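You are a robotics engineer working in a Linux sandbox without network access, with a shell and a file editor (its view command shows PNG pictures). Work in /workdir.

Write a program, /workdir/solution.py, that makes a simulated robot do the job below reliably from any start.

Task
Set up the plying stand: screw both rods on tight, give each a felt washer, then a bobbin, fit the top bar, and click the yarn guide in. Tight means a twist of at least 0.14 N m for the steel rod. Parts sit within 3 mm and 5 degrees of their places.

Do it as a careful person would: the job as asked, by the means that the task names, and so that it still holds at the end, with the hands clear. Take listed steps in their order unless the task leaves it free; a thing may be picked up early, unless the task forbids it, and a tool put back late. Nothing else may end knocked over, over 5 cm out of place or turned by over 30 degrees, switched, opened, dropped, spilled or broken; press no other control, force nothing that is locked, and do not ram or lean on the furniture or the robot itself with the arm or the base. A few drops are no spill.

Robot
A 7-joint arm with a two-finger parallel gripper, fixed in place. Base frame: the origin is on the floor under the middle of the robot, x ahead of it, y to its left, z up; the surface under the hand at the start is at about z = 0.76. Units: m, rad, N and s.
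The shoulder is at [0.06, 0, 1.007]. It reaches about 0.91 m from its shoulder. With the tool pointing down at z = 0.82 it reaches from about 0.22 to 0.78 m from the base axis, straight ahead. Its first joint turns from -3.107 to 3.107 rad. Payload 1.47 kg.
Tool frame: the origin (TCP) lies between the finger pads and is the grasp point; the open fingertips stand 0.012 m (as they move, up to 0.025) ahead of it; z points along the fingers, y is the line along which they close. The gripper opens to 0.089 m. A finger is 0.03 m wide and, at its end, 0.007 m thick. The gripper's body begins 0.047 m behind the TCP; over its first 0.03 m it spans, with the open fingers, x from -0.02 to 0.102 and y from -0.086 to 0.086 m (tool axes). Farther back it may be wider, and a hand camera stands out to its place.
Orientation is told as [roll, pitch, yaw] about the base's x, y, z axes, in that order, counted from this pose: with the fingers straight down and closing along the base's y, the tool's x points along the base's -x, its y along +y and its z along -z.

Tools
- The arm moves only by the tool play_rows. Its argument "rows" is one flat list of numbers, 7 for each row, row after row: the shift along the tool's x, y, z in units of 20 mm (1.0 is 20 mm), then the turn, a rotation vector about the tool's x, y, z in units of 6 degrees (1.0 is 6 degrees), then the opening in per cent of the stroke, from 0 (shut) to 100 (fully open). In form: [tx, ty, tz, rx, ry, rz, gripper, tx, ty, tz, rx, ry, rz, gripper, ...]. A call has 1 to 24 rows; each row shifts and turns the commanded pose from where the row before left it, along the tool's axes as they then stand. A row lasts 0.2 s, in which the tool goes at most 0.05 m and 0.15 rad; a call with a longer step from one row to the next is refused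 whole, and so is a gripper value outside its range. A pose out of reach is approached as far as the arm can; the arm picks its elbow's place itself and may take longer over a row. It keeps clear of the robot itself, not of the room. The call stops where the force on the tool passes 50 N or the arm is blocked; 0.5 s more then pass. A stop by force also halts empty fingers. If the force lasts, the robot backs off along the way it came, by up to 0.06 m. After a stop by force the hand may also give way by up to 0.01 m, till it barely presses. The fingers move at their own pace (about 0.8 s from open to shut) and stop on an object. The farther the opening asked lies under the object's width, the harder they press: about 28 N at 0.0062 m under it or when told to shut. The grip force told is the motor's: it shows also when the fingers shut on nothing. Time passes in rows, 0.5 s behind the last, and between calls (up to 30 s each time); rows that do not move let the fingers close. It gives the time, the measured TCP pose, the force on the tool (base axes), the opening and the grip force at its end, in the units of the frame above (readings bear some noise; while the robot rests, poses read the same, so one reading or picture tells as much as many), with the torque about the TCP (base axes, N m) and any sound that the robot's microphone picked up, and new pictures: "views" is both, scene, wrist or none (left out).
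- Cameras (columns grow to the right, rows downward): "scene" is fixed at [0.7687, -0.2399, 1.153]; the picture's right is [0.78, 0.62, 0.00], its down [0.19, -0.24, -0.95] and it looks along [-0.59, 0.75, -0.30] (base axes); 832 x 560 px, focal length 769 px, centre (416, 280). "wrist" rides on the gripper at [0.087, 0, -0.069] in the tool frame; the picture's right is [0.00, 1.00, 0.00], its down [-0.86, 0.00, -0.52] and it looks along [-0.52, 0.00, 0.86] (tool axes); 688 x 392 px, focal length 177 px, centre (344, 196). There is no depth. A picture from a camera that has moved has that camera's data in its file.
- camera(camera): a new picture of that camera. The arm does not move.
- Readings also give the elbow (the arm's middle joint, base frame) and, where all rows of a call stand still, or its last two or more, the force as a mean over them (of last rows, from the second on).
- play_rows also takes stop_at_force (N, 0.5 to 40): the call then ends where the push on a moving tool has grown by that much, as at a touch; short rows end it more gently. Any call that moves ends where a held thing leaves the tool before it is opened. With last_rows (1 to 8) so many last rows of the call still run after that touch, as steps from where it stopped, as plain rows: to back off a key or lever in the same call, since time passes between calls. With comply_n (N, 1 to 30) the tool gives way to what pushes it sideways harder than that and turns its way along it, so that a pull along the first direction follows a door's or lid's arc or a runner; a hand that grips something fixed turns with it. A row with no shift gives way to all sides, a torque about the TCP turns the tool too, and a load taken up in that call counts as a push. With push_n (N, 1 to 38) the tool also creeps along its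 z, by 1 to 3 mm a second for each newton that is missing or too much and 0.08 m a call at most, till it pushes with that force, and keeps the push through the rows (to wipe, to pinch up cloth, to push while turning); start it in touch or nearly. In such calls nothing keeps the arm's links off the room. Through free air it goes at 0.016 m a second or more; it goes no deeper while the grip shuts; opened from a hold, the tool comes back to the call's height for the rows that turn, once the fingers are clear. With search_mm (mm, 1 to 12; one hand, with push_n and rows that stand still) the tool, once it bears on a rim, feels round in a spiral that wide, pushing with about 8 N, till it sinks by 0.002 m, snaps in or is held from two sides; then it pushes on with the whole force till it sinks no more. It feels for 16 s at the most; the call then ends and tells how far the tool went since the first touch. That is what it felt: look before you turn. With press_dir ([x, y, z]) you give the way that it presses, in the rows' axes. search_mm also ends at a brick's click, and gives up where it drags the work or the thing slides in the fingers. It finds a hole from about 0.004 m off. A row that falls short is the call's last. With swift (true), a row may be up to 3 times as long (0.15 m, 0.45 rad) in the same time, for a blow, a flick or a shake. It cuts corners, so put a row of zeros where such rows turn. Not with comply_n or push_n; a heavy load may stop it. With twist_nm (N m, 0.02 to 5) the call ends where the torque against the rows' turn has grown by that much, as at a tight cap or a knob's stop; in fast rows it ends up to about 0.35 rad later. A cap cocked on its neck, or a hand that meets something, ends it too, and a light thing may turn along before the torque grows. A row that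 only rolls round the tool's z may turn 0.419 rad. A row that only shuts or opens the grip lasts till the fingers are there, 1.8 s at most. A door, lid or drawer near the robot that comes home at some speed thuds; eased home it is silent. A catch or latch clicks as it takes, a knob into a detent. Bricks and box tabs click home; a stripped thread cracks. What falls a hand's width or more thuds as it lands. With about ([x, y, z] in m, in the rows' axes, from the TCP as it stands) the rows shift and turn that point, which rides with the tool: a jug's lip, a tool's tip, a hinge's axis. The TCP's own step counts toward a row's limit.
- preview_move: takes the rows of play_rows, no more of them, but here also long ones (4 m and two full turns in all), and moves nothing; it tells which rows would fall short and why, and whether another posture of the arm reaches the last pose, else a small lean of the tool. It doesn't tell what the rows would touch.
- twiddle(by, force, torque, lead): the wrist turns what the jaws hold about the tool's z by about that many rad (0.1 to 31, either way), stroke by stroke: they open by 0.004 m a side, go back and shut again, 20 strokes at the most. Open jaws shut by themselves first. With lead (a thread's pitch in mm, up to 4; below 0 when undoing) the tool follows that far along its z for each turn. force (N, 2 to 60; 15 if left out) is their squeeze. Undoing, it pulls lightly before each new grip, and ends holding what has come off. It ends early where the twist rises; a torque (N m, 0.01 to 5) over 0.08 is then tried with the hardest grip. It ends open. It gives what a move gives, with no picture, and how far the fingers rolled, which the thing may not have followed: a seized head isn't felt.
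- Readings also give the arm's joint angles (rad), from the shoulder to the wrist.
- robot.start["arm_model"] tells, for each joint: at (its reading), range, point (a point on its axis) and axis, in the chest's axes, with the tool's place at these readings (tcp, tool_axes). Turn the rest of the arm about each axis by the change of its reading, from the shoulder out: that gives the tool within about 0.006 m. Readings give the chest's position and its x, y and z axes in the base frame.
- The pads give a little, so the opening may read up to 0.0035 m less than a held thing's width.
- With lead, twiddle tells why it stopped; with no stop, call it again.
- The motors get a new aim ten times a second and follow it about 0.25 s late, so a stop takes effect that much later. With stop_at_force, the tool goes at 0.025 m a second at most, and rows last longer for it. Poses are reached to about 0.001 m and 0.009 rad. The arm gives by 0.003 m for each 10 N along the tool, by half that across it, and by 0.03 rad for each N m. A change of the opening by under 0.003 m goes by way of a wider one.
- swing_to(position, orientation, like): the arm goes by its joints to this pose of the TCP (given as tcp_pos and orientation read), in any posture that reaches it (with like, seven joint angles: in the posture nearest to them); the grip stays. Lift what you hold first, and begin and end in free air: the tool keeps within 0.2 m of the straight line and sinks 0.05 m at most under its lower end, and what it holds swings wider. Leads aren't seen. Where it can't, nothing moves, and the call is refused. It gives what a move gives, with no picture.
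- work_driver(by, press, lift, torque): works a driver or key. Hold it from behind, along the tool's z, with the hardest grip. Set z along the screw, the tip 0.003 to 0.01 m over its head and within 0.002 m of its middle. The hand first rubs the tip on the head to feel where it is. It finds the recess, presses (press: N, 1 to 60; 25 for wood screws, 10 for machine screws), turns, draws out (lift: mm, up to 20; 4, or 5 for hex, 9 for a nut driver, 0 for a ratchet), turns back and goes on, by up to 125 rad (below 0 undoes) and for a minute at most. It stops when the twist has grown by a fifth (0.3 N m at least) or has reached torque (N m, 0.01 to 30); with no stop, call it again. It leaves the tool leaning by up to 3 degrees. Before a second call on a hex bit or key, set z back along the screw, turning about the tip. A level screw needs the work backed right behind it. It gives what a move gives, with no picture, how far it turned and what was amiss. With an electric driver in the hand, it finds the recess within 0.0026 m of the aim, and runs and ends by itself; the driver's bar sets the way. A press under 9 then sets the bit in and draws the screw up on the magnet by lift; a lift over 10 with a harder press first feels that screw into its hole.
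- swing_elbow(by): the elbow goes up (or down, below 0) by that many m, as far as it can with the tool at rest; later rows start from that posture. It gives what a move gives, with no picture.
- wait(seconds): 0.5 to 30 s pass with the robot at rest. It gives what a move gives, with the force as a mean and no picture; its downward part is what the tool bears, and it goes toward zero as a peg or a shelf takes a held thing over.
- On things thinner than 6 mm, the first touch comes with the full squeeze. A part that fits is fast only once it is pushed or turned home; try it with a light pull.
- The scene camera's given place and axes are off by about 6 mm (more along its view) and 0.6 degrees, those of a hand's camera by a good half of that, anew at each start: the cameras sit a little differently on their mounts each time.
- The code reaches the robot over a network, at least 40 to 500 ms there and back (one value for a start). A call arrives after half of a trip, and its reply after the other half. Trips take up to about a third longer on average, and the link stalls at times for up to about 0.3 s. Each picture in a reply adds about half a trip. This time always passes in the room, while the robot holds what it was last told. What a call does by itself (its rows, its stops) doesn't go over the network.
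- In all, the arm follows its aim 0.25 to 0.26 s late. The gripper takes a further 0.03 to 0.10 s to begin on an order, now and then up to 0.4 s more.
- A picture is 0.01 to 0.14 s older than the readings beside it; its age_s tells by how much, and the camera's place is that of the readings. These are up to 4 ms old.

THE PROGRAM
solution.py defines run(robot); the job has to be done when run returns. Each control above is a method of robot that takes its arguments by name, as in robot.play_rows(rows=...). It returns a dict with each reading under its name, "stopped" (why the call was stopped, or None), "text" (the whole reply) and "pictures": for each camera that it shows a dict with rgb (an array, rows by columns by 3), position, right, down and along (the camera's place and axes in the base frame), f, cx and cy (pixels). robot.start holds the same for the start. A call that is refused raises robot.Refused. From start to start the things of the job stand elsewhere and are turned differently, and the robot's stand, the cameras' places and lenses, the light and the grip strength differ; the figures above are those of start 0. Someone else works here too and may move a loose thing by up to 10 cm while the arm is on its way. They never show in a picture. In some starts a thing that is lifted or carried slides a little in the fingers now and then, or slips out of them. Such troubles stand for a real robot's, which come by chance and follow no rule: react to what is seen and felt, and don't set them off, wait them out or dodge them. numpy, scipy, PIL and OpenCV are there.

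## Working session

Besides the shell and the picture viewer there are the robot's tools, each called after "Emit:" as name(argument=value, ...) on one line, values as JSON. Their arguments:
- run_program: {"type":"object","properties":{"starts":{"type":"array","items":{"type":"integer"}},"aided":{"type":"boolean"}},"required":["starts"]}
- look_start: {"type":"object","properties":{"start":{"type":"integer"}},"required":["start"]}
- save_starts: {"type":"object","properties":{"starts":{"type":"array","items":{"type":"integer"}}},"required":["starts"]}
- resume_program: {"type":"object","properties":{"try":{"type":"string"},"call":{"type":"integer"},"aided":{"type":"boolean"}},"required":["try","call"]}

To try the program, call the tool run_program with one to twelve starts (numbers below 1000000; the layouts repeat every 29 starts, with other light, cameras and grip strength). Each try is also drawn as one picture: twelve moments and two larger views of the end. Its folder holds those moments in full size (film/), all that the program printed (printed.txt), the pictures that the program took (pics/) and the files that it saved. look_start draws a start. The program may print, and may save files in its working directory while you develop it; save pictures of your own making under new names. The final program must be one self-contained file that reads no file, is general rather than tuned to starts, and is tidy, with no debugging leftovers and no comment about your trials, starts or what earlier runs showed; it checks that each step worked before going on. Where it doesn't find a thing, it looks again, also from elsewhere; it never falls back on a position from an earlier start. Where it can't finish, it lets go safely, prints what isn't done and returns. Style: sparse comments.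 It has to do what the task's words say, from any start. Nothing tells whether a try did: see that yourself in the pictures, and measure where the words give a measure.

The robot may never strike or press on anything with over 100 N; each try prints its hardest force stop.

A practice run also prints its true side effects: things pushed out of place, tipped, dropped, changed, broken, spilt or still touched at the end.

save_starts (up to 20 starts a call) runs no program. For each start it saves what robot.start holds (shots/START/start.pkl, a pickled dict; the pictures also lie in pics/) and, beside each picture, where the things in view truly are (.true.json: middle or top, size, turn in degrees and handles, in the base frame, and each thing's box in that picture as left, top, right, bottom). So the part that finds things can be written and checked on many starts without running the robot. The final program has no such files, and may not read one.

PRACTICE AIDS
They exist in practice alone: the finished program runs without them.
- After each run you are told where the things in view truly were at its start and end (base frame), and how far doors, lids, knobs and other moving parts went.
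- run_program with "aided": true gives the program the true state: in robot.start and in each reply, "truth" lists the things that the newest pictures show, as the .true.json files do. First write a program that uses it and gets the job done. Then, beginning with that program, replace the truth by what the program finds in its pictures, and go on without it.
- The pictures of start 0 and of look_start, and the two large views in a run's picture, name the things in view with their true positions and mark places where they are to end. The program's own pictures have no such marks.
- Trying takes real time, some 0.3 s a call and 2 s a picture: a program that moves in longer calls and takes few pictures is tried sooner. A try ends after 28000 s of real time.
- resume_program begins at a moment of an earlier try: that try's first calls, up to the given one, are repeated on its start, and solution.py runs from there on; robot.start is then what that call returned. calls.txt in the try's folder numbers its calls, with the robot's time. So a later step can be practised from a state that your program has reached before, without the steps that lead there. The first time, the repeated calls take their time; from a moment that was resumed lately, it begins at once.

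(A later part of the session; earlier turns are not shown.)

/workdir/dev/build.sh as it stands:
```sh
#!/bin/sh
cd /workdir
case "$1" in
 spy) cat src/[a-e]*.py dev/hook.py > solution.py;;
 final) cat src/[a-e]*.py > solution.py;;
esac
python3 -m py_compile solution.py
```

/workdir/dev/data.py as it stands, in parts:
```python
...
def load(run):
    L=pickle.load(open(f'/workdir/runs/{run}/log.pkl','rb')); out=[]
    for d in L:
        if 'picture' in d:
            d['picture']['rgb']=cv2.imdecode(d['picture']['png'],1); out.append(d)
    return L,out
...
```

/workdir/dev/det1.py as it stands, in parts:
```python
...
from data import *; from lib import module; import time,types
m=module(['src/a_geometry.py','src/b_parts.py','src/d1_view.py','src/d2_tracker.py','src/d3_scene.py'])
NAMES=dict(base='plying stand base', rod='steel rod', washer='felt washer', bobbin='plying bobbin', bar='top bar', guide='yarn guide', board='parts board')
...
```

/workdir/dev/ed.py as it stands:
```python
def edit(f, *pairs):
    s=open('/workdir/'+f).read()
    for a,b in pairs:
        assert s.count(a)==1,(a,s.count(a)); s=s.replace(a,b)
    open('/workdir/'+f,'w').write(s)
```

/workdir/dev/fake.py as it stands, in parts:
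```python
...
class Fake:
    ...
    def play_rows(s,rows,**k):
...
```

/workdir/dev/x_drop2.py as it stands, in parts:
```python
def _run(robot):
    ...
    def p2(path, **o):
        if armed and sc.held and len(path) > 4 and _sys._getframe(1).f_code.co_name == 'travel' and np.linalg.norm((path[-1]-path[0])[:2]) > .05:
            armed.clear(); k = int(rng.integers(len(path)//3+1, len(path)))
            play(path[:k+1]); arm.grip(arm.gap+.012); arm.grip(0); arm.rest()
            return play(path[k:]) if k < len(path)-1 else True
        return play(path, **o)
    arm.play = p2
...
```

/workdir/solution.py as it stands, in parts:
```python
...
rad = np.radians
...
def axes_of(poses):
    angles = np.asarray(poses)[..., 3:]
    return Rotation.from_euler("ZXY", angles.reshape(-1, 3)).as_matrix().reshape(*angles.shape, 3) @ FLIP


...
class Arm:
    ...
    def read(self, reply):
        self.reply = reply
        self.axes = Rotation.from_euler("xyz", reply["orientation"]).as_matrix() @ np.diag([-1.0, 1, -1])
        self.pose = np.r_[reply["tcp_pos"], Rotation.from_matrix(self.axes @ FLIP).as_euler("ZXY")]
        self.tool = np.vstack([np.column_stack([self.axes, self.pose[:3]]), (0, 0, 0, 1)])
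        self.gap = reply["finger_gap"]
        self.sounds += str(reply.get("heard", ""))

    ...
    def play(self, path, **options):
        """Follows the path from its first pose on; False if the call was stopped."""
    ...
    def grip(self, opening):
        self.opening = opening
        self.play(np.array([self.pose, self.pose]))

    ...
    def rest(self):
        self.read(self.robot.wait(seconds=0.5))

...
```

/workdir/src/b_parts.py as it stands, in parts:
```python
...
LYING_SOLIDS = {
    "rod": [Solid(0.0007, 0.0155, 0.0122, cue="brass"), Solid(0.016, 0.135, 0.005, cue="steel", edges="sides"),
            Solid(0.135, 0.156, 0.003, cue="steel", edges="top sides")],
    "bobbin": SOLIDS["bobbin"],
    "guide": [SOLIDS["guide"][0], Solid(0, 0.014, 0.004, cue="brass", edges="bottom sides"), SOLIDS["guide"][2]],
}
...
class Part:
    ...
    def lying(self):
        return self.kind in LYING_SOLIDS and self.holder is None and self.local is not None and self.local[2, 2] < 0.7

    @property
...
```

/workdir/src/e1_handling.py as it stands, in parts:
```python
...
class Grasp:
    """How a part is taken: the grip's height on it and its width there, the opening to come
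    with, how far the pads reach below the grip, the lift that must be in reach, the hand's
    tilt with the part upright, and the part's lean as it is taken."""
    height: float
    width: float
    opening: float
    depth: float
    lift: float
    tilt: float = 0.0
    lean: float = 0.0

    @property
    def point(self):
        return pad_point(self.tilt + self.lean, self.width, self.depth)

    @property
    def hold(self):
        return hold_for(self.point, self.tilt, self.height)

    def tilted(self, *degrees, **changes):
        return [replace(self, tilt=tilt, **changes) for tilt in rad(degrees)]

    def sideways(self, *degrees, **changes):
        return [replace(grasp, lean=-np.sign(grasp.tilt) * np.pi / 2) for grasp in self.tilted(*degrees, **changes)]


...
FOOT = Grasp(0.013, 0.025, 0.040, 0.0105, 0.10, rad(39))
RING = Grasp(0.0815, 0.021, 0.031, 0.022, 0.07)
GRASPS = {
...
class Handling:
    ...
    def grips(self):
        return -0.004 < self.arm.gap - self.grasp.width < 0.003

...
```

Emit:
run_program(starts=[87,88,89,91,92,94,95,96], aided=true)

```text
start 87: the program ran to its end; ended at 69 s after 35 calls; force stops 0; side effects: none; picture: runs/018_start87/film.png
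truly, at the start (base frame, m): plying stand base middle [0.309, 0.428, 0.779], turned 140.0 degrees; felt washer middle [0.522, 0.374, 0.789], turned -62.0 degrees; plying bobbin middle [0.373, 0.239, 0.81], turned -178.0 degrees; felt washer middle [0.554, 0.313, 0.789], turned -62.0 degrees; plying bobbin middle [0.486, 0.592, 0.81], turned -112.0 degrees; top bar middle [0.225, 0.605, 0.767], turned -135.0 degrees; steel rod middle [0.577, 0.398, 0.856], turned -62.0 degrees; steel rod middle [0.605, 0.345, 0.856], turned -62.0 degrees; yarn guide middle [0.485, 0.315, 0.81], turned -62.0 degrees; parts board middle [0.538, 0.343, 0.775], turned -62.0 degrees; ball winder crank middle [0.728, 0.347, 0.823], turned to 0.0 degrees (shut 0.0, open 360.0); ball winder chuck middle [0.783, 0.504, 0.811], turned to 0.0 degrees (shut 0.0, open 360.0)
truly, at the end (base frame, m): plying stand base middle [0.309, 0.428, 0.779], turned 140.0 degrees; felt washer middle [0.522, 0.374, 0.789], turned -62.0 degrees; plying bobbin middle [0.373, 0.239, 0.81], turned -178.0 degrees; felt washer middle [0.554, 0.313, 0.789], turned -62.0 degrees; plying bobbin middle [0.486, 0.592, 0.81], turned -112.0 degrees; top bar middle [0.225, 0.605, 0.767], turned -135.0 degrees; steel rod middle [0.577, 0.398, 0.856], turned -62.0 degrees; steel rod middle [0.605, 0.345, 0.856], turned -62.0 degrees; yarn guide middle [0.332, 0.456, 0.822], turned -42.0 degrees; parts board middle [0.538, 0.343, 0.775], turned -62.0 degrees; ball winder core middle [0.473, 0.714, 0.807], turned -45.0 degrees
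truly, parts that move: ball winder crank turns from 0 (shut) to 360 (open) degrees: 0 at the start, 0 to 0 on the way, 0 at the end; ball winder chuck turns from 0 (shut) to 360 (open) degrees: 0 at the start, 0 to 0 on the way, 0 at the end; ball winder guide arm turns from 0 (shut) to 75 (open) degrees: 0 at the start, 0 to 0 on the way, 0 at the end
the yarn guide the guide slipped out of the fingers

start 88: the program ran to its end; ended at 69 s after 35 calls; force stops 0; side effects: none; picture: runs/018_start88/film.png
truly, at the start (base frame, m): plying stand base middle [0.352, 0.306, 0.779], turned 126.0 degrees; felt washer middle [0.519, 0.227, 0.789], turned -50.0 degrees; plying bobbin middle [0.483, 0.403, 0.81], turned -9.0 degrees; felt washer middle [0.564, 0.174, 0.789], turned -50.0 degrees; plying bobbin middle [0.27, 0.464, 0.81], turned -12.0 degrees; top bar middle [0.367, 0.573, 0.767], turned 125.0 degrees; steel rod middle [0.568, 0.262, 0.856], turned -50.0 degrees; steel rod middle [0.607, 0.217, 0.856], turned -50.0 degrees; yarn guide middle [0.496, 0.162, 0.81], turned -50.0 degrees; parts board middle [0.542, 0.201, 0.775], turned -50.0 degrees; ball winder crank middle [0.693, 0.311, 0.823], turned to 0.0 degrees (shut 0.0, open 360.0); ball winder chuck middle [0.748, 0.468, 0.811], turned to 0.0 degrees (shut 0.0, open 360.0)
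truly, at the end (base frame, m): plying stand base middle [0.352, 0.306, 0.779], turned 126.0 degrees; felt washer middle [0.519, 0.227, 0.789], turned -50.0 degrees; plying bobbin middle [0.483, 0.403, 0.81], turned -9.0 degrees; felt washer middle [0.564, 0.174, 0.789], turned -50.0 degrees; plying bobbin middle [0.27, 0.464, 0.81], turned -12.0 degrees; top bar middle [0.367, 0.573, 0.767], turned 125.0 degrees; steel rod middle [0.568, 0.262, 0.856], turned -50.0 degrees; steel rod middle [0.607, 0.217, 0.856], turned -50.0 degrees; yarn guide middle [0.345, 0.299, 0.798], turned -55.0 degrees; parts board middle [0.542, 0.201, 0.775], turned -50.0 degrees; ball winder core middle [0.438, 0.679, 0.807], turned -45.0 degrees; ball winder crank middle [0.693, 0.311, 0.823], turned to 0.0 degrees (shut 0.0, open 360.0); ball winder core middle [0.537, 0.665, 0.807], turned -45.0 degrees
truly, parts that move: ball winder crank turns from 0 (shut) to 360 (open) degrees: 0 at the start, 0 to 0 on the way, 0 at the end; ball winder chuck turns from 0 (shut) to 360 (open) degrees: 0 at the start, 0 to 0 on the way, 0 at the end; ball winder guide arm turns from 0 (shut) to 75 (open) degrees: 0 at the start, 0 to 0 on the way, 0 at the end
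the yarn guide the guide slipped out of the fingers
"solution.py", line 1201, in insert
    self.present(aim, turn, roll)
    ~~~~~~~~~~~~^^^^^^^^^^^^^^^^^
  File "solution.py", line 1171, in present
    self.check_hold()
    ~~~~~~~~~~~~~~~^^
  File "solution.py", line 1151, in check_hold
    raise Trouble(f"the {self.scene.held.kind} slipped out of the fingers")
<run_path>.Trouble: the guide slipped out of the fingers

During handling of the above exception, another exception occurred:

Traceback (most recent call last):
  File "solution.py", line 1565, in run
    try: _run(spy)
         ~~~~^^^^^
  File "solution.py", line 1593, in _run
    if part.local is not None and not part.holder: print('found', 'lying'*part.lying, 'askew'*part.askew, apply(part.local, part.height/2*UP).round(3))
                                                                  ~~~~~~~^~~~~~~~~~~
TypeError: can't multiply sequence by non-int of type 'numpy.bool'

start 89: the program ran to its end; ended at 67 s after 35 calls; force stops 0; side effects: none; picture: runs/018_start89/film.png
truly, at the start (base frame, m): plying stand base middle [0.335, 0.431, 0.779], turned -32.0 degrees; felt washer middle [0.457, 0.31, 0.789], turned -50.0 degrees; plying bobbin middle [0.361, 0.656, 0.81], turned 22.0 degrees; felt washer middle [0.502, 0.258, 0.789], turned -50.0 degrees; plying bobbin middle [0.412, 0.574, 0.81], turned 135.0 degrees; top bar middle [0.159, 0.582, 0.767], turned 103.0 degrees; steel rod middle [0.506, 0.346, 0.856], turned -50.0 degrees; steel rod middle [0.545, 0.3, 0.856], turned -50.0 degrees; yarn guide middle [0.433, 0.245, 0.81], turned -50.0 degrees; parts board middle [0.479, 0.284, 0.775], turned -50.0 degrees
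truly, at the end (base frame, m): plying stand base middle [0.335, 0.431, 0.779], turned -32.0 degrees; felt washer middle [0.457, 0.31, 0.789], turned -50.0 degrees; plying bobbin middle [0.361, 0.656, 0.81], turned 22.0 degrees; felt washer middle [0.502, 0.258, 0.789], turned -50.0 degrees; plying bobbin middle [0.412, 0.574, 0.81], turned 135.0 degrees; top bar middle [0.159, 0.582, 0.767], turned 103.0 degrees; steel rod middle [0.506, 0.346, 0.856], turned -50.0 degrees; steel rod middle [0.545, 0.3, 0.856], turned -50.0 degrees; yarn guide middle [0.34, 0.378, 0.835], turned -34.0 degrees; parts board middle [0.479, 0.284, 0.775], turned -50.0 degrees; ball winder crank middle [0.657, 0.417, 0.823], turned to 0.0 degrees (shut 0.0, open 360.0)
truly, parts that move: ball winder crank turns from 0 (shut) to 360 (open) degrees: 0 at the start, 0 to 0 on the way, 0 at the end; ball winder chuck turns from 0 (shut) to 360 (open) degrees: 0 at the start, 0 to 0 on the way, 0 at the end
the yarn guide the guide slipped out of the fingers
"solution.py", line 1201, in insert
    self.present(aim, turn, roll)
    ~~~~~~~~~~~~^^^^^^^^^^^^^^^^^
  File "solution.py", line 1171, in present
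    self.check_hold()
    ~~~~~~~~~~~~~~~^^
  File "solution.py", line 1151, in check_hold
    raise Trouble(f"the {self.scene.held.kind} slipped out of the fingers")
<run_path>.Trouble: the guide slipped out of the fingers

During handling of the above exception, another exception occurred:

Traceback (most recent call last):
  File "solution.py", line 1565, in run
    try: _run(spy)
         ~~~~^^^^^
  File "solution.py", line 1593, in _run
    if part.local is not None and not part.holder: print('found', 'lying'*part.lying, 'askew'*part.askew, apply(part.local, part.height/2*UP).round(3))
                                                                  ~~~~~~~^~~~~~~~~~~
TypeError: can't multiply sequence by non-int of type 'numpy.bool'

start 91: the program ran to its end; ended at 101 s after 45 calls; force stops 0; side effects: none; picture: runs/018_start91/film.png
truly, at the start (base frame, m): plying stand base middle [0.435, 0.301, 0.779], turned 175.0 degrees; felt washer middle [0.597, 0.218, 0.789], turned -44.0 degrees; plying bobbin middle [0.334, 0.429, 0.81], turned 137.0 degrees; felt washer middle [0.647, 0.171, 0.789], turned -44.0 degrees; plying bobbin middle [0.469, 0.534, 0.81], turned -127.0 degrees; top bar middle [0.233, 0.589, 0.767], turned -149.0 degrees; steel rod middle [0.642, 0.259, 0.856], turned -44.0 degrees; steel rod middle [0.685, 0.217, 0.856], turned -44.0 degrees; yarn guide middle [0.58, 0.151, 0.81], turned -44.0 degrees; parts board middle [0.622, 0.195, 0.775], turned -44.0 degrees
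truly, at the end (base frame, m): plying stand base middle [0.435, 0.301, 0.779], turned 175.0 degrees; felt washer middle [0.597, 0.218, 0.789], turned -44.0 degrees; plying bobbin middle [0.334, 0.429, 0.81], turned 137.0 degrees; felt washer middle [0.647, 0.171, 0.789], turned -44.0 degrees; plying bobbin middle [0.469, 0.534, 0.81], turned -127.0 degrees; top bar middle [0.233, 0.589, 0.767], turned -149.0 degrees; steel rod middle [0.642, 0.259, 0.856], turned -44.0 degrees; steel rod middle [0.685, 0.217, 0.856], turned -44.0 degrees; yarn guide middle [0.487, 0.293, 0.835], turned 114.0 degrees; parts board middle [0.622, 0.195, 0.775], turned -44.0 degrees; ball winder crank middle [0.763, 0.311, 0.823], turned to 0.0 degrees (shut 0.0, open 360.0)
truly, parts that move: ball winder crank turns from 0 (shut) to 360 (open) degrees: 0 at the start, 0 to 0 on the way, 0 at the end; ball winder chuck turns from 0 (shut) to 360 (open) degrees: 0 at the start, 0 to 0 on the way, 0 at the end; ball winder guide arm turns from 0 (shut) to 75 (open) degrees: 0 at the start, 0 to 0 on the way, 0 at the end
the yarn guide the guide slipped out of the fingers
"solution.py", line 1201, in insert
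    self.present(aim, turn, roll)
    ~~~~~~~~~~~~^^^^^^^^^^^^^^^^^
  File "solution.py", line 1171, in present
    self.check_hold()
    ~~~~~~~~~~~~~~~^^
  File "solution.py", line 1151, in check_hold
    raise Trouble(f"the {self.scene.held.kind} slipped out of the fingers")
<run_path>.Trouble: the guide slipped out of the fingers

During handling of the above exception, another exception occurred:

Traceback (most recent call last):
  File "solution.py", line 1565, in run
    try: _run(spy)
         ~~~~^^^^^
  File "solution.py", line 1593, in _run
    if part.local is not None and not part.holder: print('found', 'lying'*part.lying, 'askew'*part.askew, apply(part.local, part.height/2*UP).round(3))
                                                                  ~~~~~~~^~~~~~~~~~~
TypeError: can't multiply sequence by non-int of type 'numpy.bool'

start 92: the program ran to its end; ended at 82 s after 36 calls; force stops 0; side effects: none; picture: runs/018_start92/film.png
truly, at the start (base frame, m): plying stand base middle [0.427, 0.444, 0.779], turned 121.0 degrees; felt washer middle [0.471, 0.276, 0.789], turned -47.0 degrees; plying bobbin middle [0.187, 0.69, 0.81], turned 6.0 degrees; felt washer middle [0.518, 0.225, 0.789], turned -47.0 degrees; plying bobbin middle [0.297, 0.574, 0.81], turned -78.0 degrees; top bar middle [0.259, 0.416, 0.767], turned 112.0 degrees; steel rod middle [0.518, 0.313, 0.856], turned -47.0 degrees; steel rod middle [0.559, 0.27, 0.856], turned -47.0 degrees; yarn guide middle [0.451, 0.21, 0.81], turned -47.0 degrees
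truly, at the end (base frame, m): plying stand base middle [0.427, 0.444, 0.779], turned 121.0 degrees; felt washer middle [0.471, 0.276, 0.789], turned -47.0 degrees; plying bobbin middle [0.187, 0.69, 0.81], turned 6.0 degrees; felt washer middle [0.518, 0.225, 0.789], turned -47.0 degrees; plying bobbin middle [0.297, 0.574, 0.81], turned -78.0 degrees; top bar middle [0.259, 0.416, 0.767], turned 112.0 degrees; steel rod middle [0.518, 0.313, 0.856], turned -47.0 degrees; steel rod middle [0.559, 0.27, 0.856], turned -47.0 degrees; yarn guide middle [0.464, 0.424, 0.835], turned -24.0 degrees
truly, parts that move: ball winder crank turns from 0 (shut) to 360 (open) degrees: 0 at the start, 0 to 0 on the way, 0 at the end
the yarn guide the guide slipped out of the fingers
"solution.py", line 1201, in insert
    self.present(aim, turn, roll)
    ~~~~~~~~~~~~^^^^^^^^^^^^^^^^^
  File "solution.py", line 1171, in present
    self.check_hold()
    ~~~~~~~~~~~~~~~^^
  File "solution.py", line 1151, in check_hold
    raise Trouble(f"the {self.scene.held.kind} slipped out of the fingers")
<run_path>.Trouble: the guide slipped out of the fingers

During handling of the above exception, another exception occurred:

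Traceback (most recent call last):
  File "solution.py", line 1565, in run
    try: _run(spy)
         ~~~~^^^^^
  File "solution.py", line 1593, in _run
    if part.local is not None and not part.holder: print('found', 'lying'*part.lying, 'askew'*part.askew, apply(part.local, part.height/2*UP).round(3))
                                                                  ~~~~~~~^~~~~~~~~~~
TypeError: can't multiply sequence by non-int of type 'numpy.bool'

start 94: the program ran to its end; ended at 104 s after 46 calls; force stops 0; side effects: none; picture: runs/018_start94/film.png
truly, at the start (base frame, m): plying stand base middle [0.405, 0.324, 0.779], turned 142.0 degrees; felt washer middle [0.551, 0.179, 0.789], turned -39.0 degrees; plying bobbin middle [0.252, 0.409, 0.81], turned 14.0 degrees; felt washer middle [0.605, 0.136, 0.789], turned -39.0 degrees; plying bobbin middle [0.289, 0.577, 0.81], turned -7.0 degrees; top bar middle [0.447, 0.519, 0.767], turned 168.0 degrees; steel rod middle [0.592, 0.223, 0.856], turned -39.0 degrees; steel rod middle [0.639, 0.186, 0.856], turned -39.0 degrees; yarn guide middle [0.541, 0.111, 0.81], turned -39.0 degrees
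truly, at the end (base frame, m): plying stand base middle [0.405, 0.324, 0.779], turned 142.0 degrees; felt washer middle [0.551, 0.179, 0.789], turned -39.0 degrees; plying bobbin middle [0.252, 0.409, 0.81], turned 14.0 degrees; felt washer middle [0.605, 0.136, 0.789], turned -39.0 degrees; plying bobbin middle [0.289, 0.577, 0.81], turned -7.0 degrees; top bar middle [0.447, 0.519, 0.767], turned 168.0 degrees; steel rod middle [0.592, 0.223, 0.856], turned -39.0 degrees; steel rod middle [0.639, 0.186, 0.856], turned -39.0 degrees; yarn guide middle [0.468, 0.294, 0.835], turned 95.0 degrees; parts board middle [0.578, 0.158, 0.775], turned -39.0 degrees; ball winder crank middle [0.728, 0.276, 0.823], turned to 0.0 degrees (shut 0.0, open 360.0)
truly, parts that move: ball winder crank turns from 0 (shut) to 360 (open) degrees: 0 at the start, 0 to 0 on the way, 0 at the end; ball winder chuck turns from 0 (shut) to 360 (open) degrees: 0 at the start, 0 to 0 on the way, 0 at the end; ball winder guide arm turns from 0 (shut) to 75 (open) degrees: 0 at the start, 0 to 0 on the way, 0 at the end
the yarn guide the guide slipped out of the fingers
"solution.py", line 1201, in insert
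    self.present(aim, turn, roll)
    ~~~~~~~~~~~~^^^^^^^^^^^^^^^^^
  File "solution.py", line 1171, in present
    self.check_hold()
    ~~~~~~~~~~~~~~~^^
  File "solution.py", line 1151, in check_hold
    raise Trouble(f"the {self.scene.held.kind} slipped out of the fingers")
<run_path>.Trouble: the guide slipped out of the fingers

During handling of the above exception, another exception occurred:

Traceback (most recent call last):
  File "solution.py", line 1565, in run
    try: _run(spy)
         ~~~~^^^^^
  File "solution.py", line 1593, in _run
    if part.local is not None and not part.holder: print('found', 'lying'*part.lying, 'askew'*part.askew, apply(part.local, part.height/2*UP).round(3))
                                                                  ~~~~~~~^~~~~~~~~~~
TypeError: can't multiply sequence by non-int of type 'numpy.bool'

start 95: the program ran to its end; ended at 158 s after 80 calls; force stops 0; side effects: none; picture: runs/018_start95/film.png
truly, at the start (base frame, m): plying stand base middle [0.349, 0.378, 0.779], turned -42.0 degrees; felt washer middle [0.48, 0.259, 0.789], turned -64.0 degrees; plying bobbin middle [0.243, 0.326, 0.81], turned 36.0 degrees; felt washer middle [0.51, 0.197, 0.789], turned -64.0 degrees; plying bobbin middle [0.402, 0.533, 0.81], turned -26.0 degrees; top bar middle [0.102, 0.548, 0.767], turned -166.0 degrees; steel rod middle [0.536, 0.282, 0.856], turned -64.0 degrees; steel rod middle [0.562, 0.228, 0.856], turned -64.0 degrees; yarn guide middle [0.441, 0.202, 0.81], turned -64.0 degrees; parts board middle [0.495, 0.228, 0.775], turned -64.0 degrees; ball winder crank middle [0.657, 0.347, 0.823], turned to 0.0 degrees (shut 0.0, open 360.0)
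truly, at the end (base frame, m): plying stand base middle [0.349, 0.378, 0.779], turned -42.0 degrees; felt washer middle [0.48, 0.259, 0.789], turned -64.0 degrees; plying bobbin middle [0.243, 0.326, 0.81], turned 36.0 degrees; felt washer middle [0.51, 0.197, 0.789], turned -64.0 degrees; plying bobbin middle [0.402, 0.533, 0.81], turned -26.0 degrees; top bar middle [0.102, 0.548, 0.767], turned -166.0 degrees; steel rod middle [0.536, 0.281, 0.856], turned -64.0 degrees; steel rod middle [0.441, 0.357, 0.867], turned -29.0 degrees; yarn guide middle [0.325, 0.351, 0.821], turned -43.0 degrees; parts board middle [0.495, 0.228, 0.775], turned -64.0 degrees; ball winder crank middle [0.657, 0.347, 0.823], turned to 0.0 degrees (shut 0.0, open 360.0); ball winder core middle [0.403, 0.714, 0.807], turned -45.0 degrees; ball winder core middle [0.502, 0.7, 0.807], turned -45.0 degrees
truly, parts that move: ball winder crank turns from 0 (shut) to 360 (open) degrees: 0 at the start, 0 to 0 on the way, 0 at the end; ball winder chuck turns from 0 (shut) to 360 (open) degrees: 0 at the start, 0 to 0 on the way, 0 at the end; ball winder guide arm turns from 0 (shut) to 75 (open) degrees: 0 at the start, 0 to 0 on the way, 0 at the end
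the yarn guide the guide slipped out of the fingers
the yarn guide done
a rod the rod slipped out of the fingers
l, arc[0, 3] - yaw_of(scene.base.local))
    ~~~~~~~~~~~~^^^^^^^^^^^^^^^^^^^^^^^^^^^^^^^^^^^^^^^^^^^^^^^^
  File "solution.py", line 1171, in present
    self.check_hold()
    ~~~~~~~~~~~~~~~^^
  File "solution.py", line 1151, in check_hold
    raise Trouble(f"the {self.scene.held.kind} slipped out of the fingers")
<run_path>.Trouble: the rod slipped out of the fingers

During handling of the above exception, another exception occurred:

Traceback (most recent call last):
  File "solution.py", line 1565, in run
    try: _run(spy)
         ~~~~^^^^^
  File "solution.py", line 1593, in _run
    if part.local is not None and not part.holder: print('found', 'lying'*part.lying, 'askew'*part.askew, apply(part.local, part.height/2*UP).round(3))
                                                                  ~~~~~~~^~~~~~~~~~~
TypeError: can't multiply sequence by non-int of type 'numpy.bool'

start 96: the program ran to its end; ended at 73 s after 35 calls; force stops 0; side effects: none; picture: runs/018_start96/film.png
truly, at the start (base frame, m): plying stand base middle [0.389, 0.457, 0.779], turned 28.0 degrees; felt washer middle [0.504, 0.204, 0.789], turned -51.0 degrees; plying bobbin middle [0.204, 0.393, 0.81], turned 92.0 degrees; felt washer middle [0.548, 0.151, 0.789], turned -51.0 degrees; plying bobbin middle [0.319, 0.28, 0.81], turned 7.0 degrees; top bar middle [0.131, 0.545, 0.767], turned -42.0 degrees; steel rod middle [0.553, 0.239, 0.856], turned -51.0 degrees; steel rod middle [0.591, 0.192, 0.856], turned -51.0 degrees; yarn guide middle [0.479, 0.14, 0.81], turned -51.0 degrees; parts board middle [0.526, 0.178, 0.775], turned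 -51.0 degrees
truly, at the end (base frame, m): plying stand base middle [0.389, 0.457, 0.779], turned 28.0 degrees; felt washer middle [0.504, 0.204, 0.789], turned -51.0 degrees; plying bobbin middle [0.204, 0.393, 0.81], turned 92.0 degrees; felt washer middle [0.548, 0.151, 0.789], turned -51.0 degrees; plying bobbin middle [0.319, 0.28, 0.81], turned 7.0 degrees; top bar middle [0.131, 0.545, 0.767], turned -42.0 degrees; steel rod middle [0.553, 0.239, 0.856], turned -51.0 degrees; steel rod middle [0.591, 0.192, 0.856], turned -51.0 degrees; yarn guide middle [0.49, 0.351, 0.769], turned -36.0 degrees; parts board middle [0.526, 0.178, 0.775], turned -51.0 degrees; ball winder crank middle [0.693, 0.311, 0.823], turned to 0.0 degrees (shut 0.0, open 360.0); ball winder core middle [0.438, 0.679, 0.807], turned -45.0 degrees; ball winder core middle [0.537, 0.665, 0.807], turned -45.0 degrees
truly, parts that move: ball winder crank turns from 0 (shut) to 360 (open) degrees: 0 at the start, 0 to 0 on the way, 0 at the end; ball winder chuck turns from 0 (shut) to 360 (open) degrees: 0 at the start, 0 to 0 on the way, 0 at the end
the yarn guide the guide slipped out of the fingers
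"solution.py", line 1201, in insert
    self.present(aim, turn, roll)
    ~~~~~~~~~~~~^^^^^^^^^^^^^^^^^
  File "solution.py", line 1171, in present
    self.check_hold()
    ~~~~~~~~~~~~~~~^^
  File "solution.py", line 1151, in check_hold
    raise Trouble(f"the {self.scene.held.kind} slipped out of the fingers")
<run_path>.Trouble: the guide slipped out of the fingers

During handling of the above exception, another exception occurred:

Traceback (most recent call last):
  File "solution.py", line 1565, in run
    try: _run(spy)
         ~~~~^^^^^
  File "solution.py", line 1593, in _run
    if part.local is not None and not part.holder: print('found', 'lying'*part.lying, 'askew'*part.askew, apply(part.local, part.height/2*UP).round(3))
                                                                  ~~~~~~~^~~~~~~~~~~
TypeError: can't multiply sequence by non-int of type 'numpy.bool'
```

```bash
cd /workdir; python3 - <<'EOF'
import sys; sys.path[:0]=['dev']
from ed import edit
edit('src/b_parts.py',('''        return self.kind in LYING_SOLIDS and self.holder is None and self.local is not None and self.local[2, 2] < 0.7
''','''        loose = self.holder is None and self.local is not None
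        return loose and self.kind in LYING_SOLIDS and self.local[2, 2] < 0.7
'''))
edit('src/e1_handling.py',('''        return -0.004 < self.arm.gap - self.grasp.width < 0.003''','''        return self.grasp.width - self.grasp.give < self.arm.gap < self.grasp.width + 0.003'''),
('''    lean: float = 0.0
''','''    lean: float = 0.0
    give: float = 0.004
'''),
('RING = Grasp(0.0815, 0.021, 0.031, 0.022, 0.07)','RING = Grasp(0.0815, 0.021, 0.031, 0.022, 0.07, give=0.019)'),
('''    tilt with the part upright, and the part's lean as it is taken."""''','''    tilt with the part upright, the part's lean as it is taken, and how much narrower it may read."""'''))
edit('dev/x_drop2.py',("'lying'*part.lying","'lying'*int(part.lying)"),
('''            play(path[:k+1]); arm.grip(arm.gap+.012); arm.grip(0); arm.rest()
            return play(path[k:]) if k < len(path)-1 else True
''','''            ax = axes_of(path); back = ax[:-1].transpose(0, 2, 1); k = int(rng.integers(1, max(2, len(path)-2)))
            rows = np.column_stack([np.einsum("nij,nj->ni", back, np.diff(path[:, :3], axis=0))/.02, Rotation.from_matrix(back@ax[1:]).as_rotvec()/rad(6), (arm.gap+.012)/.00089*(np.arange(1, len(path)) >= k)])
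            for a in range(0, len(rows), 24): arm.read(robot.play_rows(rows=rows[a:a+24].ravel().tolist()))
            arm.rest(); arm.grip(0); return True
'''))
EOF
dev/build.sh spy; cat dev/x_drop2.py >> solution.py; python3 -m py_compile solution.py
```

```text
(no output)
```

Emit:
run_program(starts=[87,88,89,91,92,94], aided=true)

```text
start 87: the program ran to its end; ended at 64 s after 34 calls; force stops 0; side effects: none; picture: runs/019_start87/film.png
truly, at the start (base frame, m): plying stand base middle [0.309, 0.428, 0.779], turned 140.0 degrees; felt washer middle [0.522, 0.374, 0.789], turned -62.0 degrees; plying bobbin middle [0.373, 0.239, 0.81], turned -178.0 degrees; felt washer middle [0.554, 0.313, 0.789], turned -62.0 degrees; plying bobbin middle [0.486, 0.592, 0.81], turned -112.0 degrees; top bar middle [0.225, 0.605, 0.767], turned -135.0 degrees; steel rod middle [0.577, 0.398, 0.856], turned -62.0 degrees; steel rod middle [0.605, 0.345, 0.856], turned -62.0 degrees; yarn guide middle [0.485, 0.315, 0.81], turned -62.0 degrees; parts board middle [0.538, 0.343, 0.775], turned -62.0 degrees; ball winder crank middle [0.728, 0.347, 0.823], turned to 0.0 degrees (shut 0.0, open 360.0); ball winder chuck middle [0.783, 0.504, 0.811], turned to 0.0 degrees (shut 0.0, open 360.0)
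truly, at the end (base frame, m): plying stand base middle [0.309, 0.428, 0.779], turned 140.0 degrees; felt washer middle [0.522, 0.374, 0.789], turned -62.0 degrees; plying bobbin middle [0.373, 0.239, 0.81], turned -178.0 degrees; felt washer middle [0.554, 0.313, 0.789], turned -62.0 degrees; plying bobbin middle [0.486, 0.592, 0.81], turned -112.0 degrees; top bar middle [0.225, 0.605, 0.767], turned -135.0 degrees; steel rod middle [0.577, 0.398, 0.856], turned -62.0 degrees; steel rod middle [0.605, 0.345, 0.856], turned -62.0 degrees; yarn guide middle [0.41, 0.618, 0.769], turned 49.0 degrees; parts board middle [0.538, 0.343, 0.775], turned -62.0 degrees; ball winder core middle [0.473, 0.714, 0.807], turned -45.0 degrees
truly, parts that move: ball winder crank turns from 0 (shut) to 360 (open) degrees: 0 at the start, 0 to 0 on the way, 0 at the end; ball winder chuck turns from 0 (shut) to 360 (open) degrees: 0 at the start, 0 to 0 on the way, 0 at the end; ball winder guide arm turns from 0 (shut) to 75 (open) degrees: 0 at the start, 0 to 0 on the way, 0 at the end
the yarn guide the guide slipped out of the fingers

start 88: the program ran to its end; ended at 446 s after 202 calls; force stops 0; side effects: none; picture: runs/019_start88/film.png
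truly, at the start (base frame, m): plying stand base middle [0.352, 0.306, 0.779], turned 126.0 degrees; felt washer middle [0.519, 0.227, 0.789], turned -50.0 degrees; plying bobbin middle [0.483, 0.403, 0.81], turned -9.0 degrees; felt washer middle [0.564, 0.174, 0.789], turned -50.0 degrees; plying bobbin middle [0.27, 0.464, 0.81], turned -12.0 degrees; top bar middle [0.367, 0.573, 0.767], turned 125.0 degrees; steel rod middle [0.568, 0.262, 0.856], turned -50.0 degrees; steel rod middle [0.607, 0.217, 0.856], turned -50.0 degrees; yarn guide middle [0.496, 0.162, 0.81], turned -50.0 degrees; parts board middle [0.542, 0.201, 0.775], turned -50.0 degrees; ball winder crank middle [0.693, 0.311, 0.823], turned to 0.0 degrees (shut 0.0, open 360.0); ball winder chuck middle [0.748, 0.468, 0.811], turned to 0.0 degrees (shut 0.0, open 360.0)
truly, at the end (base frame, m): plying stand base middle [0.351, 0.305, 0.779], turned 127.0 degrees; felt washer middle [0.307, 0.335, 0.815], turned -161.0 degrees; plying bobbin middle [0.382, 0.379, 0.809], turned 117.0 degrees; felt washer middle [0.564, 0.174, 0.789], turned -50.0 degrees; plying bobbin middle [0.27, 0.464, 0.81], turned -12.0 degrees; top bar middle [0.367, 0.573, 0.767], turned 125.0 degrees; steel rod middle [0.308, 0.336, 0.874], turned 120.0 degrees; steel rod middle [0.607, 0.217, 0.856], turned -50.0 degrees; yarn guide middle [0.38, 0.327, 0.821], turned -106.0 degrees; parts board middle [0.542, 0.201, 0.775], turned -50.0 degrees; ball winder crank middle [0.693, 0.311, 0.823], turned to 0.0 degrees (shut 0.0, open 360.0)
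truly, parts that move: ball winder crank turns from 0 (shut) to 360 (open) degrees: 0 at the start, 0 to 0 on the way, 0 at the end; ball winder chuck turns from 0 (shut) to 360 (open) degrees: 0 at the start, 0 to 0 on the way, 0 at the end; ball winder guide arm turns from 0 (shut) to 75 (open) degrees: 0 at the start, 0 to 0 on the way, 0 at the end
the yarn guide the guide slipped out of the fingers
found   [0.416 0.292 0.835]
the yarn guide done
a rod the rod slipped out of the fingers
found   [0.34  0.336 0.867]
a rod done
a felt washer the washer slipped out of the fingers
found   [0.453 0.305 0.763]
a felt washer done
a bobbin the bobbin slipped out of the fingers
found lying askew [0.382 0.379 0.801]
a bobbin no way to take the bobbin to its place

start 89: the program ran to its end; ended at 404 s after 185 calls; force stops 0; side effects: ball winder crank was changed; picture: runs/019_start89/film.png
truly, at the start (base frame, m): plying stand base middle [0.335, 0.431, 0.779], turned -32.0 degrees; felt washer middle [0.457, 0.31, 0.789], turned -50.0 degrees; plying bobbin middle [0.361, 0.656, 0.81], turned 22.0 degrees; felt washer middle [0.502, 0.258, 0.789], turned -50.0 degrees; plying bobbin middle [0.412, 0.574, 0.81], turned 135.0 degrees; top bar middle [0.159, 0.582, 0.767], turned 103.0 degrees; steel rod middle [0.506, 0.346, 0.856], turned -50.0 degrees; steel rod middle [0.545, 0.3, 0.856], turned -50.0 degrees; yarn guide middle [0.433, 0.245, 0.81], turned -50.0 degrees; parts board middle [0.479, 0.284, 0.775], turned -50.0 degrees
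truly, at the end (base frame, m): plying stand base middle [0.335, 0.431, 0.779], turned -32.0 degrees; felt washer middle [0.382, 0.385, 0.792], turned -32.0 degrees; plying bobbin middle [0.361, 0.656, 0.81], turned 22.0 degrees; felt washer middle [0.502, 0.258, 0.789], turned -50.0 degrees; plying bobbin middle [0.385, 0.419, 0.862], turned -134.0 degrees; top bar middle [0.159, 0.582, 0.767], turned 103.0 degrees; steel rod middle [0.386, 0.418, 0.874], turned 149.0 degrees; steel rod middle [0.544, 0.3, 0.856], turned -46.0 degrees; yarn guide middle [0.43, 0.346, 0.769], turned -28.0 degrees; parts board middle [0.479, 0.284, 0.775], turned -50.0 degrees; ball winder crank middle [0.665, 0.412, 0.823], turned to -15.5 degrees (shut 0.0, open 360.0)
truly, parts that move: ball winder crank turns from 0 (shut) to 360 (open) degrees: 0 at the start, -15.5 to 0 on the way, -15.5 at the end; ball winder chuck turns from 0 (shut) to 360 (open) degrees: 0 at the start, -62.2 to 0.2 on the way, -62.2 at the end; ball winder guide arm turns from 0 (shut) to 75 (open) degrees: 0 at the start, 0 to 0 on the way, 0 at the end
the yarn guide the guide slipped out of the fingers
found lying askew [0.429 0.346 0.77 ]
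the yarn guide no way to take the guide to its place
a rod the rod slipped out of the fingers
found   [0.491 0.357 0.856]
a rod done
a felt washer the base has been moved
a felt washer the washer slipped out of the fingers
found   [0.381 0.386 0.792]
a felt washer no way to take the washer to its place
a bobbin the bobbin slipped out of the fingers
found lying askew [0.426 0.483 0.803]
a bobbin done

start 91: the program ran to its end; ended at 334 s after 159 calls; force stops 0; side effects: none; picture: runs/019_start91/film.png
truly, at the start (base frame, m): plying stand base middle [0.435, 0.301, 0.779], turned 175.0 degrees; felt washer middle [0.597, 0.218, 0.789], turned -44.0 degrees; plying bobbin middle [0.334, 0.429, 0.81], turned 137.0 degrees; felt washer middle [0.647, 0.171, 0.789], turned -44.0 degrees; plying bobbin middle [0.469, 0.534, 0.81], turned -127.0 degrees; top bar middle [0.233, 0.589, 0.767], turned -149.0 degrees; steel rod middle [0.642, 0.259, 0.856], turned -44.0 degrees; steel rod middle [0.685, 0.217, 0.856], turned -44.0 degrees; yarn guide middle [0.58, 0.151, 0.81], turned -44.0 degrees; parts board middle [0.622, 0.195, 0.775], turned -44.0 degrees
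truly, at the end (base frame, m): plying stand base middle [0.435, 0.301, 0.779], turned 175.0 degrees; felt washer middle [0.554, 0.253, 0.763], turned 141.0 degrees; plying bobbin middle [0.424, 0.406, 0.789], turned 80.0 degrees; felt washer middle [0.647, 0.171, 0.789], turned -44.0 degrees; plying bobbin middle [0.469, 0.534, 0.81], turned -127.0 degrees; top bar middle [0.233, 0.589, 0.767], turned -149.0 degrees; steel rod middle [0.56, 0.209, 0.792], turned -130.0 degrees; steel rod middle [0.685, 0.217, 0.856], turned -44.0 degrees; yarn guide middle [0.438, 0.337, 0.821], turned 170.0 degrees; parts board middle [0.622, 0.194, 0.775], turned -44.0 degrees; ball winder crank middle [0.763, 0.311, 0.823], turned to 0.0 degrees (shut 0.0, open 360.0)
truly, parts that move: ball winder crank turns from 0 (shut) to 360 (open) degrees: 0 at the start, 0 to 0 on the way, 0 at the end; ball winder chuck turns from 0 (shut) to 360 (open) degrees: 0 at the start, 0 to 0 on the way, 0 at the end; ball winder guide arm turns from 0 (shut) to 75 (open) degrees: 0 at the start, 0 to 0 on the way, 0 at the end
the yarn guide the guide slipped out of the fingers
found lying askew [0.498 0.308 0.801]
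the yarn guide done
a rod the rod slipped out of the fingers
found lying askew [0.562 0.202 0.767]
a rod no way to take the rod to its place
a felt washer the washer slipped out of the fingers
found   [0.553 0.252 0.763]
a felt washer no way to take the washer to its place
a bobbin the bobbin slipped out of the fingers
found lying  [0.421 0.405 0.789]
a bobbin no way to take the bobbin to its place

start 92: the program ran to its end; ended at 583 s after 207 calls; force stops 0; side effects: none; picture: runs/019_start92/film.png
truly, at the start (base frame, m): plying stand base middle [0.427, 0.444, 0.779], turned 121.0 degrees; felt washer middle [0.471, 0.276, 0.789], turned -47.0 degrees; plying bobbin middle [0.187, 0.69, 0.81], turned 6.0 degrees; felt washer middle [0.518, 0.225, 0.789], turned -47.0 degrees; plying bobbin middle [0.297, 0.574, 0.81], turned -78.0 degrees; top bar middle [0.259, 0.416, 0.767], turned 112.0 degrees; steel rod middle [0.518, 0.313, 0.856], turned -47.0 degrees; steel rod middle [0.559, 0.27, 0.856], turned -47.0 degrees; yarn guide middle [0.451, 0.21, 0.81], turned -47.0 degrees
truly, at the end (base frame, m): plying stand base middle [0.427, 0.444, 0.779], turned 121.0 degrees; felt washer middle [0.439, 0.312, 0.763], turned 62.0 degrees; plying bobbin middle [0.187, 0.69, 0.81], turned 6.0 degrees; felt washer middle [0.544, 0.235, 0.787], turned -74.0 degrees; plying bobbin middle [0.307, 0.726, 0.789], turned -28.0 degrees; top bar middle [0.259, 0.416, 0.767], turned 112.0 degrees; steel rod middle [0.505, 0.281, 0.783], turned 30.0 degrees; steel rod middle [0.559, 0.27, 0.856], turned -47.0 degrees; yarn guide middle [0.458, 0.462, 0.821], turned 98.0 degrees; parts board middle [0.494, 0.251, 0.775], turned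 -47.0 degrees
truly, parts that move: ball winder crank turns from 0 (shut) to 360 (open) degrees: 0 at the start, 0 to 0 on the way, 0 at the end; ball winder chuck turns from 0 (shut) to 360 (open) degrees: 0 at the start, 0 to 0 on the way, 0 at the end
the yarn guide the guide slipped out of the fingers
found lying  [0.468 0.448 0.798]
the yarn guide done
a rod the rod slipped out of the fingers
found lying askew [0.506 0.281 0.779]
a rod no way to take the rod to its place
a felt washer the washer slipped out of the fingers
found   [0.439 0.311 0.763]
a felt washer no way to take the washer to its place
a bobbin the bobbin has been moved
found   [0.272 0.656 0.81 ]
a bobbin the bobbin slipped out of the fingers
found lying askew [0.309 0.736 0.779]
a bobbin no free way for the hand
found lying askew [0.309 0.736 0.779]
a bobbin no free way for the hand
found lying askew [0.309 0.736 0.779]
a bobbin no free way for the hand
found lying askew [0.309 0.736 0.779]
a bobbin no free way for the hand
found lying askew [0.309 0.736 0.779]

start 94: the program ran to its end; ended at 531 s after 250 calls; force stops 0; side effects: ply bobbin1 was dropped, not set down; ply rod1 was dropped, not set down; picture: runs/019_start94/film.png
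truly, at the start (base frame, m): plying stand base middle [0.405, 0.324, 0.779], turned 142.0 degrees; felt washer middle [0.551, 0.179, 0.789], turned -39.0 degrees; plying bobbin middle [0.252, 0.409, 0.81], turned 14.0 degrees; felt washer middle [0.605, 0.136, 0.789], turned -39.0 degrees; plying bobbin middle [0.289, 0.577, 0.81], turned -7.0 degrees; top bar middle [0.447, 0.519, 0.767], turned 168.0 degrees; steel rod middle [0.592, 0.223, 0.856], turned -39.0 degrees; steel rod middle [0.639, 0.186, 0.856], turned -39.0 degrees; yarn guide middle [0.541, 0.111, 0.81], turned -39.0 degrees
truly, at the end (base frame, m): plying stand base middle [0.404, 0.323, 0.779], turned 143.0 degrees; felt washer middle [0.354, 0.339, 0.815], turned 180.0 degrees; felt washer middle [0.605, 0.136, 0.789], turned -39.0 degrees; plying bobbin middle [0.289, 0.577, 0.81], turned -7.0 degrees; top bar middle [0.447, 0.519, 0.767], turned 168.0 degrees; steel rod middle [0.354, 0.34, 0.874], turned 90.0 degrees; steel rod middle [0.639, 0.186, 0.856], turned -39.0 degrees; yarn guide middle [0.425, 0.352, 0.821], turned 155.0 degrees; parts board middle [0.578, 0.157, 0.775], turned -39.0 degrees; ball winder crank middle [0.728, 0.276, 0.823], turned to 0.0 degrees (shut 0.0, open 360.0)
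truly, parts that move: ball winder crank turns from 0 (shut) to 360 (open) degrees: 0 at the start, 0 to 0 on the way, 0 at the end; ball winder chuck turns from 0 (shut) to 360 (open) degrees: 0 at the start, 0 to 0 on the way, 0 at the end; ball winder guide arm turns from 0 (shut) to 75 (open) degrees: 0 at the start, 0 to 0 on the way, 0 at the end
the yarn guide the guide slipped out of the fingers
found lying askew [0.489 0.227 0.779]
the yarn guide done
a rod the rod slipped out of the fingers
found   [0.495 0.294 0.867]
a rod done
a felt washer the washer slipped out of the fingers
found   [0.418 0.306 0.792]
a felt washer done
a bobbin the arm was stopped on its way
found lying askew [0.296 0.37  0.805]
a bobbin the hand met something near the bobbin
found lying askew [0.297 0.372 0.812]
a bobbin the bobbin slipped out of the fingers
found   [0.516 0.788 0.81 ]
a bobbin no way to take the bobbin to its place
```

```bash
cd /workdir; cat runs/019_start87/printed.txt | tail -12; tail -5 runs/019_start87/trace.txt | cut -c1-200; cat dev/tr.py; python3 - <<'EOF'
import pickle,numpy as np
L=pickle.load(open('/workdir/runs/019_start89/log.pkl','rb')); last=None
for d in L:
    for t in d.get('truth') or []:
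        if t['name']=='ball winder crank' and t['centre']!=last: last=t['centre']; print(d['n'],d['stack'][-4:],t, np.round(d.get('pose',0),2))
EOF
```

```text
the yarn guide the guide slipped out of the fingers
           ~~~~~~~~~^^^^^^^^^^^^^^^^^^^^^^^^^^^^^^^
cv2.error: OpenCV(4.12.0) /io/opencv/modules/imgproc/src/imgwarp.cpp:1703: error: (-215:Assertion failed) !_map1.empty() in function 'remap'


   ##   wall 166 cpu 38
import sys,re
run,a,b=sys.argv[1],int(sys.argv[2]),int(sys.argv[3]); on=False
for l in open(f'/workdir/runs/{run}/trace.txt'):
    w=l.split()
    if w and w[0].isdigit(): on=a<=int(w[0])<=b
    if on and (len(sys.argv)<5 or re.search(sys.argv[4],l)):
        l=re.sub(r'stopped in row (\d+): the (force|torque|held)[^;]*(;.*)?',r'STOP\1\2',l.rstrip()); l=re.sub(r' q \S+ (\S+) (\S+)',r' q\1,\2',l); l=l.replace(', ',',').replace('0.','.'); l=re.sub(r'^(\d+) \w+>',r'\1 ',l)
        print(l[:210])
1 ['survey', 'swing'] {'name': 'ball winder crank', 'centre': [0.657, 0.417, 0.823], 'handles': [[0.647, 0.407, 0.838]], 'moves': 'turns', 'axis': [0.0, 0.0, -1.0], 'pivot': [0.682, 0.442, 0.802], 'now': 0.0, 'shut_open': [0.0, 360.0]} [0.16 0.33 1.03 3.14 0.   0.  ]
152 ['insert', 'present', 'shift', 'p2'] {'name': 'ball winder crank', 'centre': [0.658, 0.417, 0.823], 'handles': [[0.648, 0.406, 0.838]], 'moves': 'turns', 'axis': [0.0, 0.0, -1.0], 'pivot': [0.682, 0.442, 0.802], 'now': -1.2, 'shut_open': [0.0, 360.0]} [ 0.42  0.57  0.84  2.51 -0.03 -1.4 ]
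155 ['lower', 'descend', 'shift', 'p2'] {'name': 'ball winder crank', 'centre': [0.665, 0.412, 0.823], 'handles': [[0.658, 0.399, 0.838]], 'moves': 'turns', 'axis': [0.0, 0.0, -1.0], 'pivot': [0.682, 0.442, 0.802], 'now': -15.5, 'shut_open': [0.0, 360.0]} [ 0.42  0.57  0.84  2.51 -0.03 -1.4 ]
```

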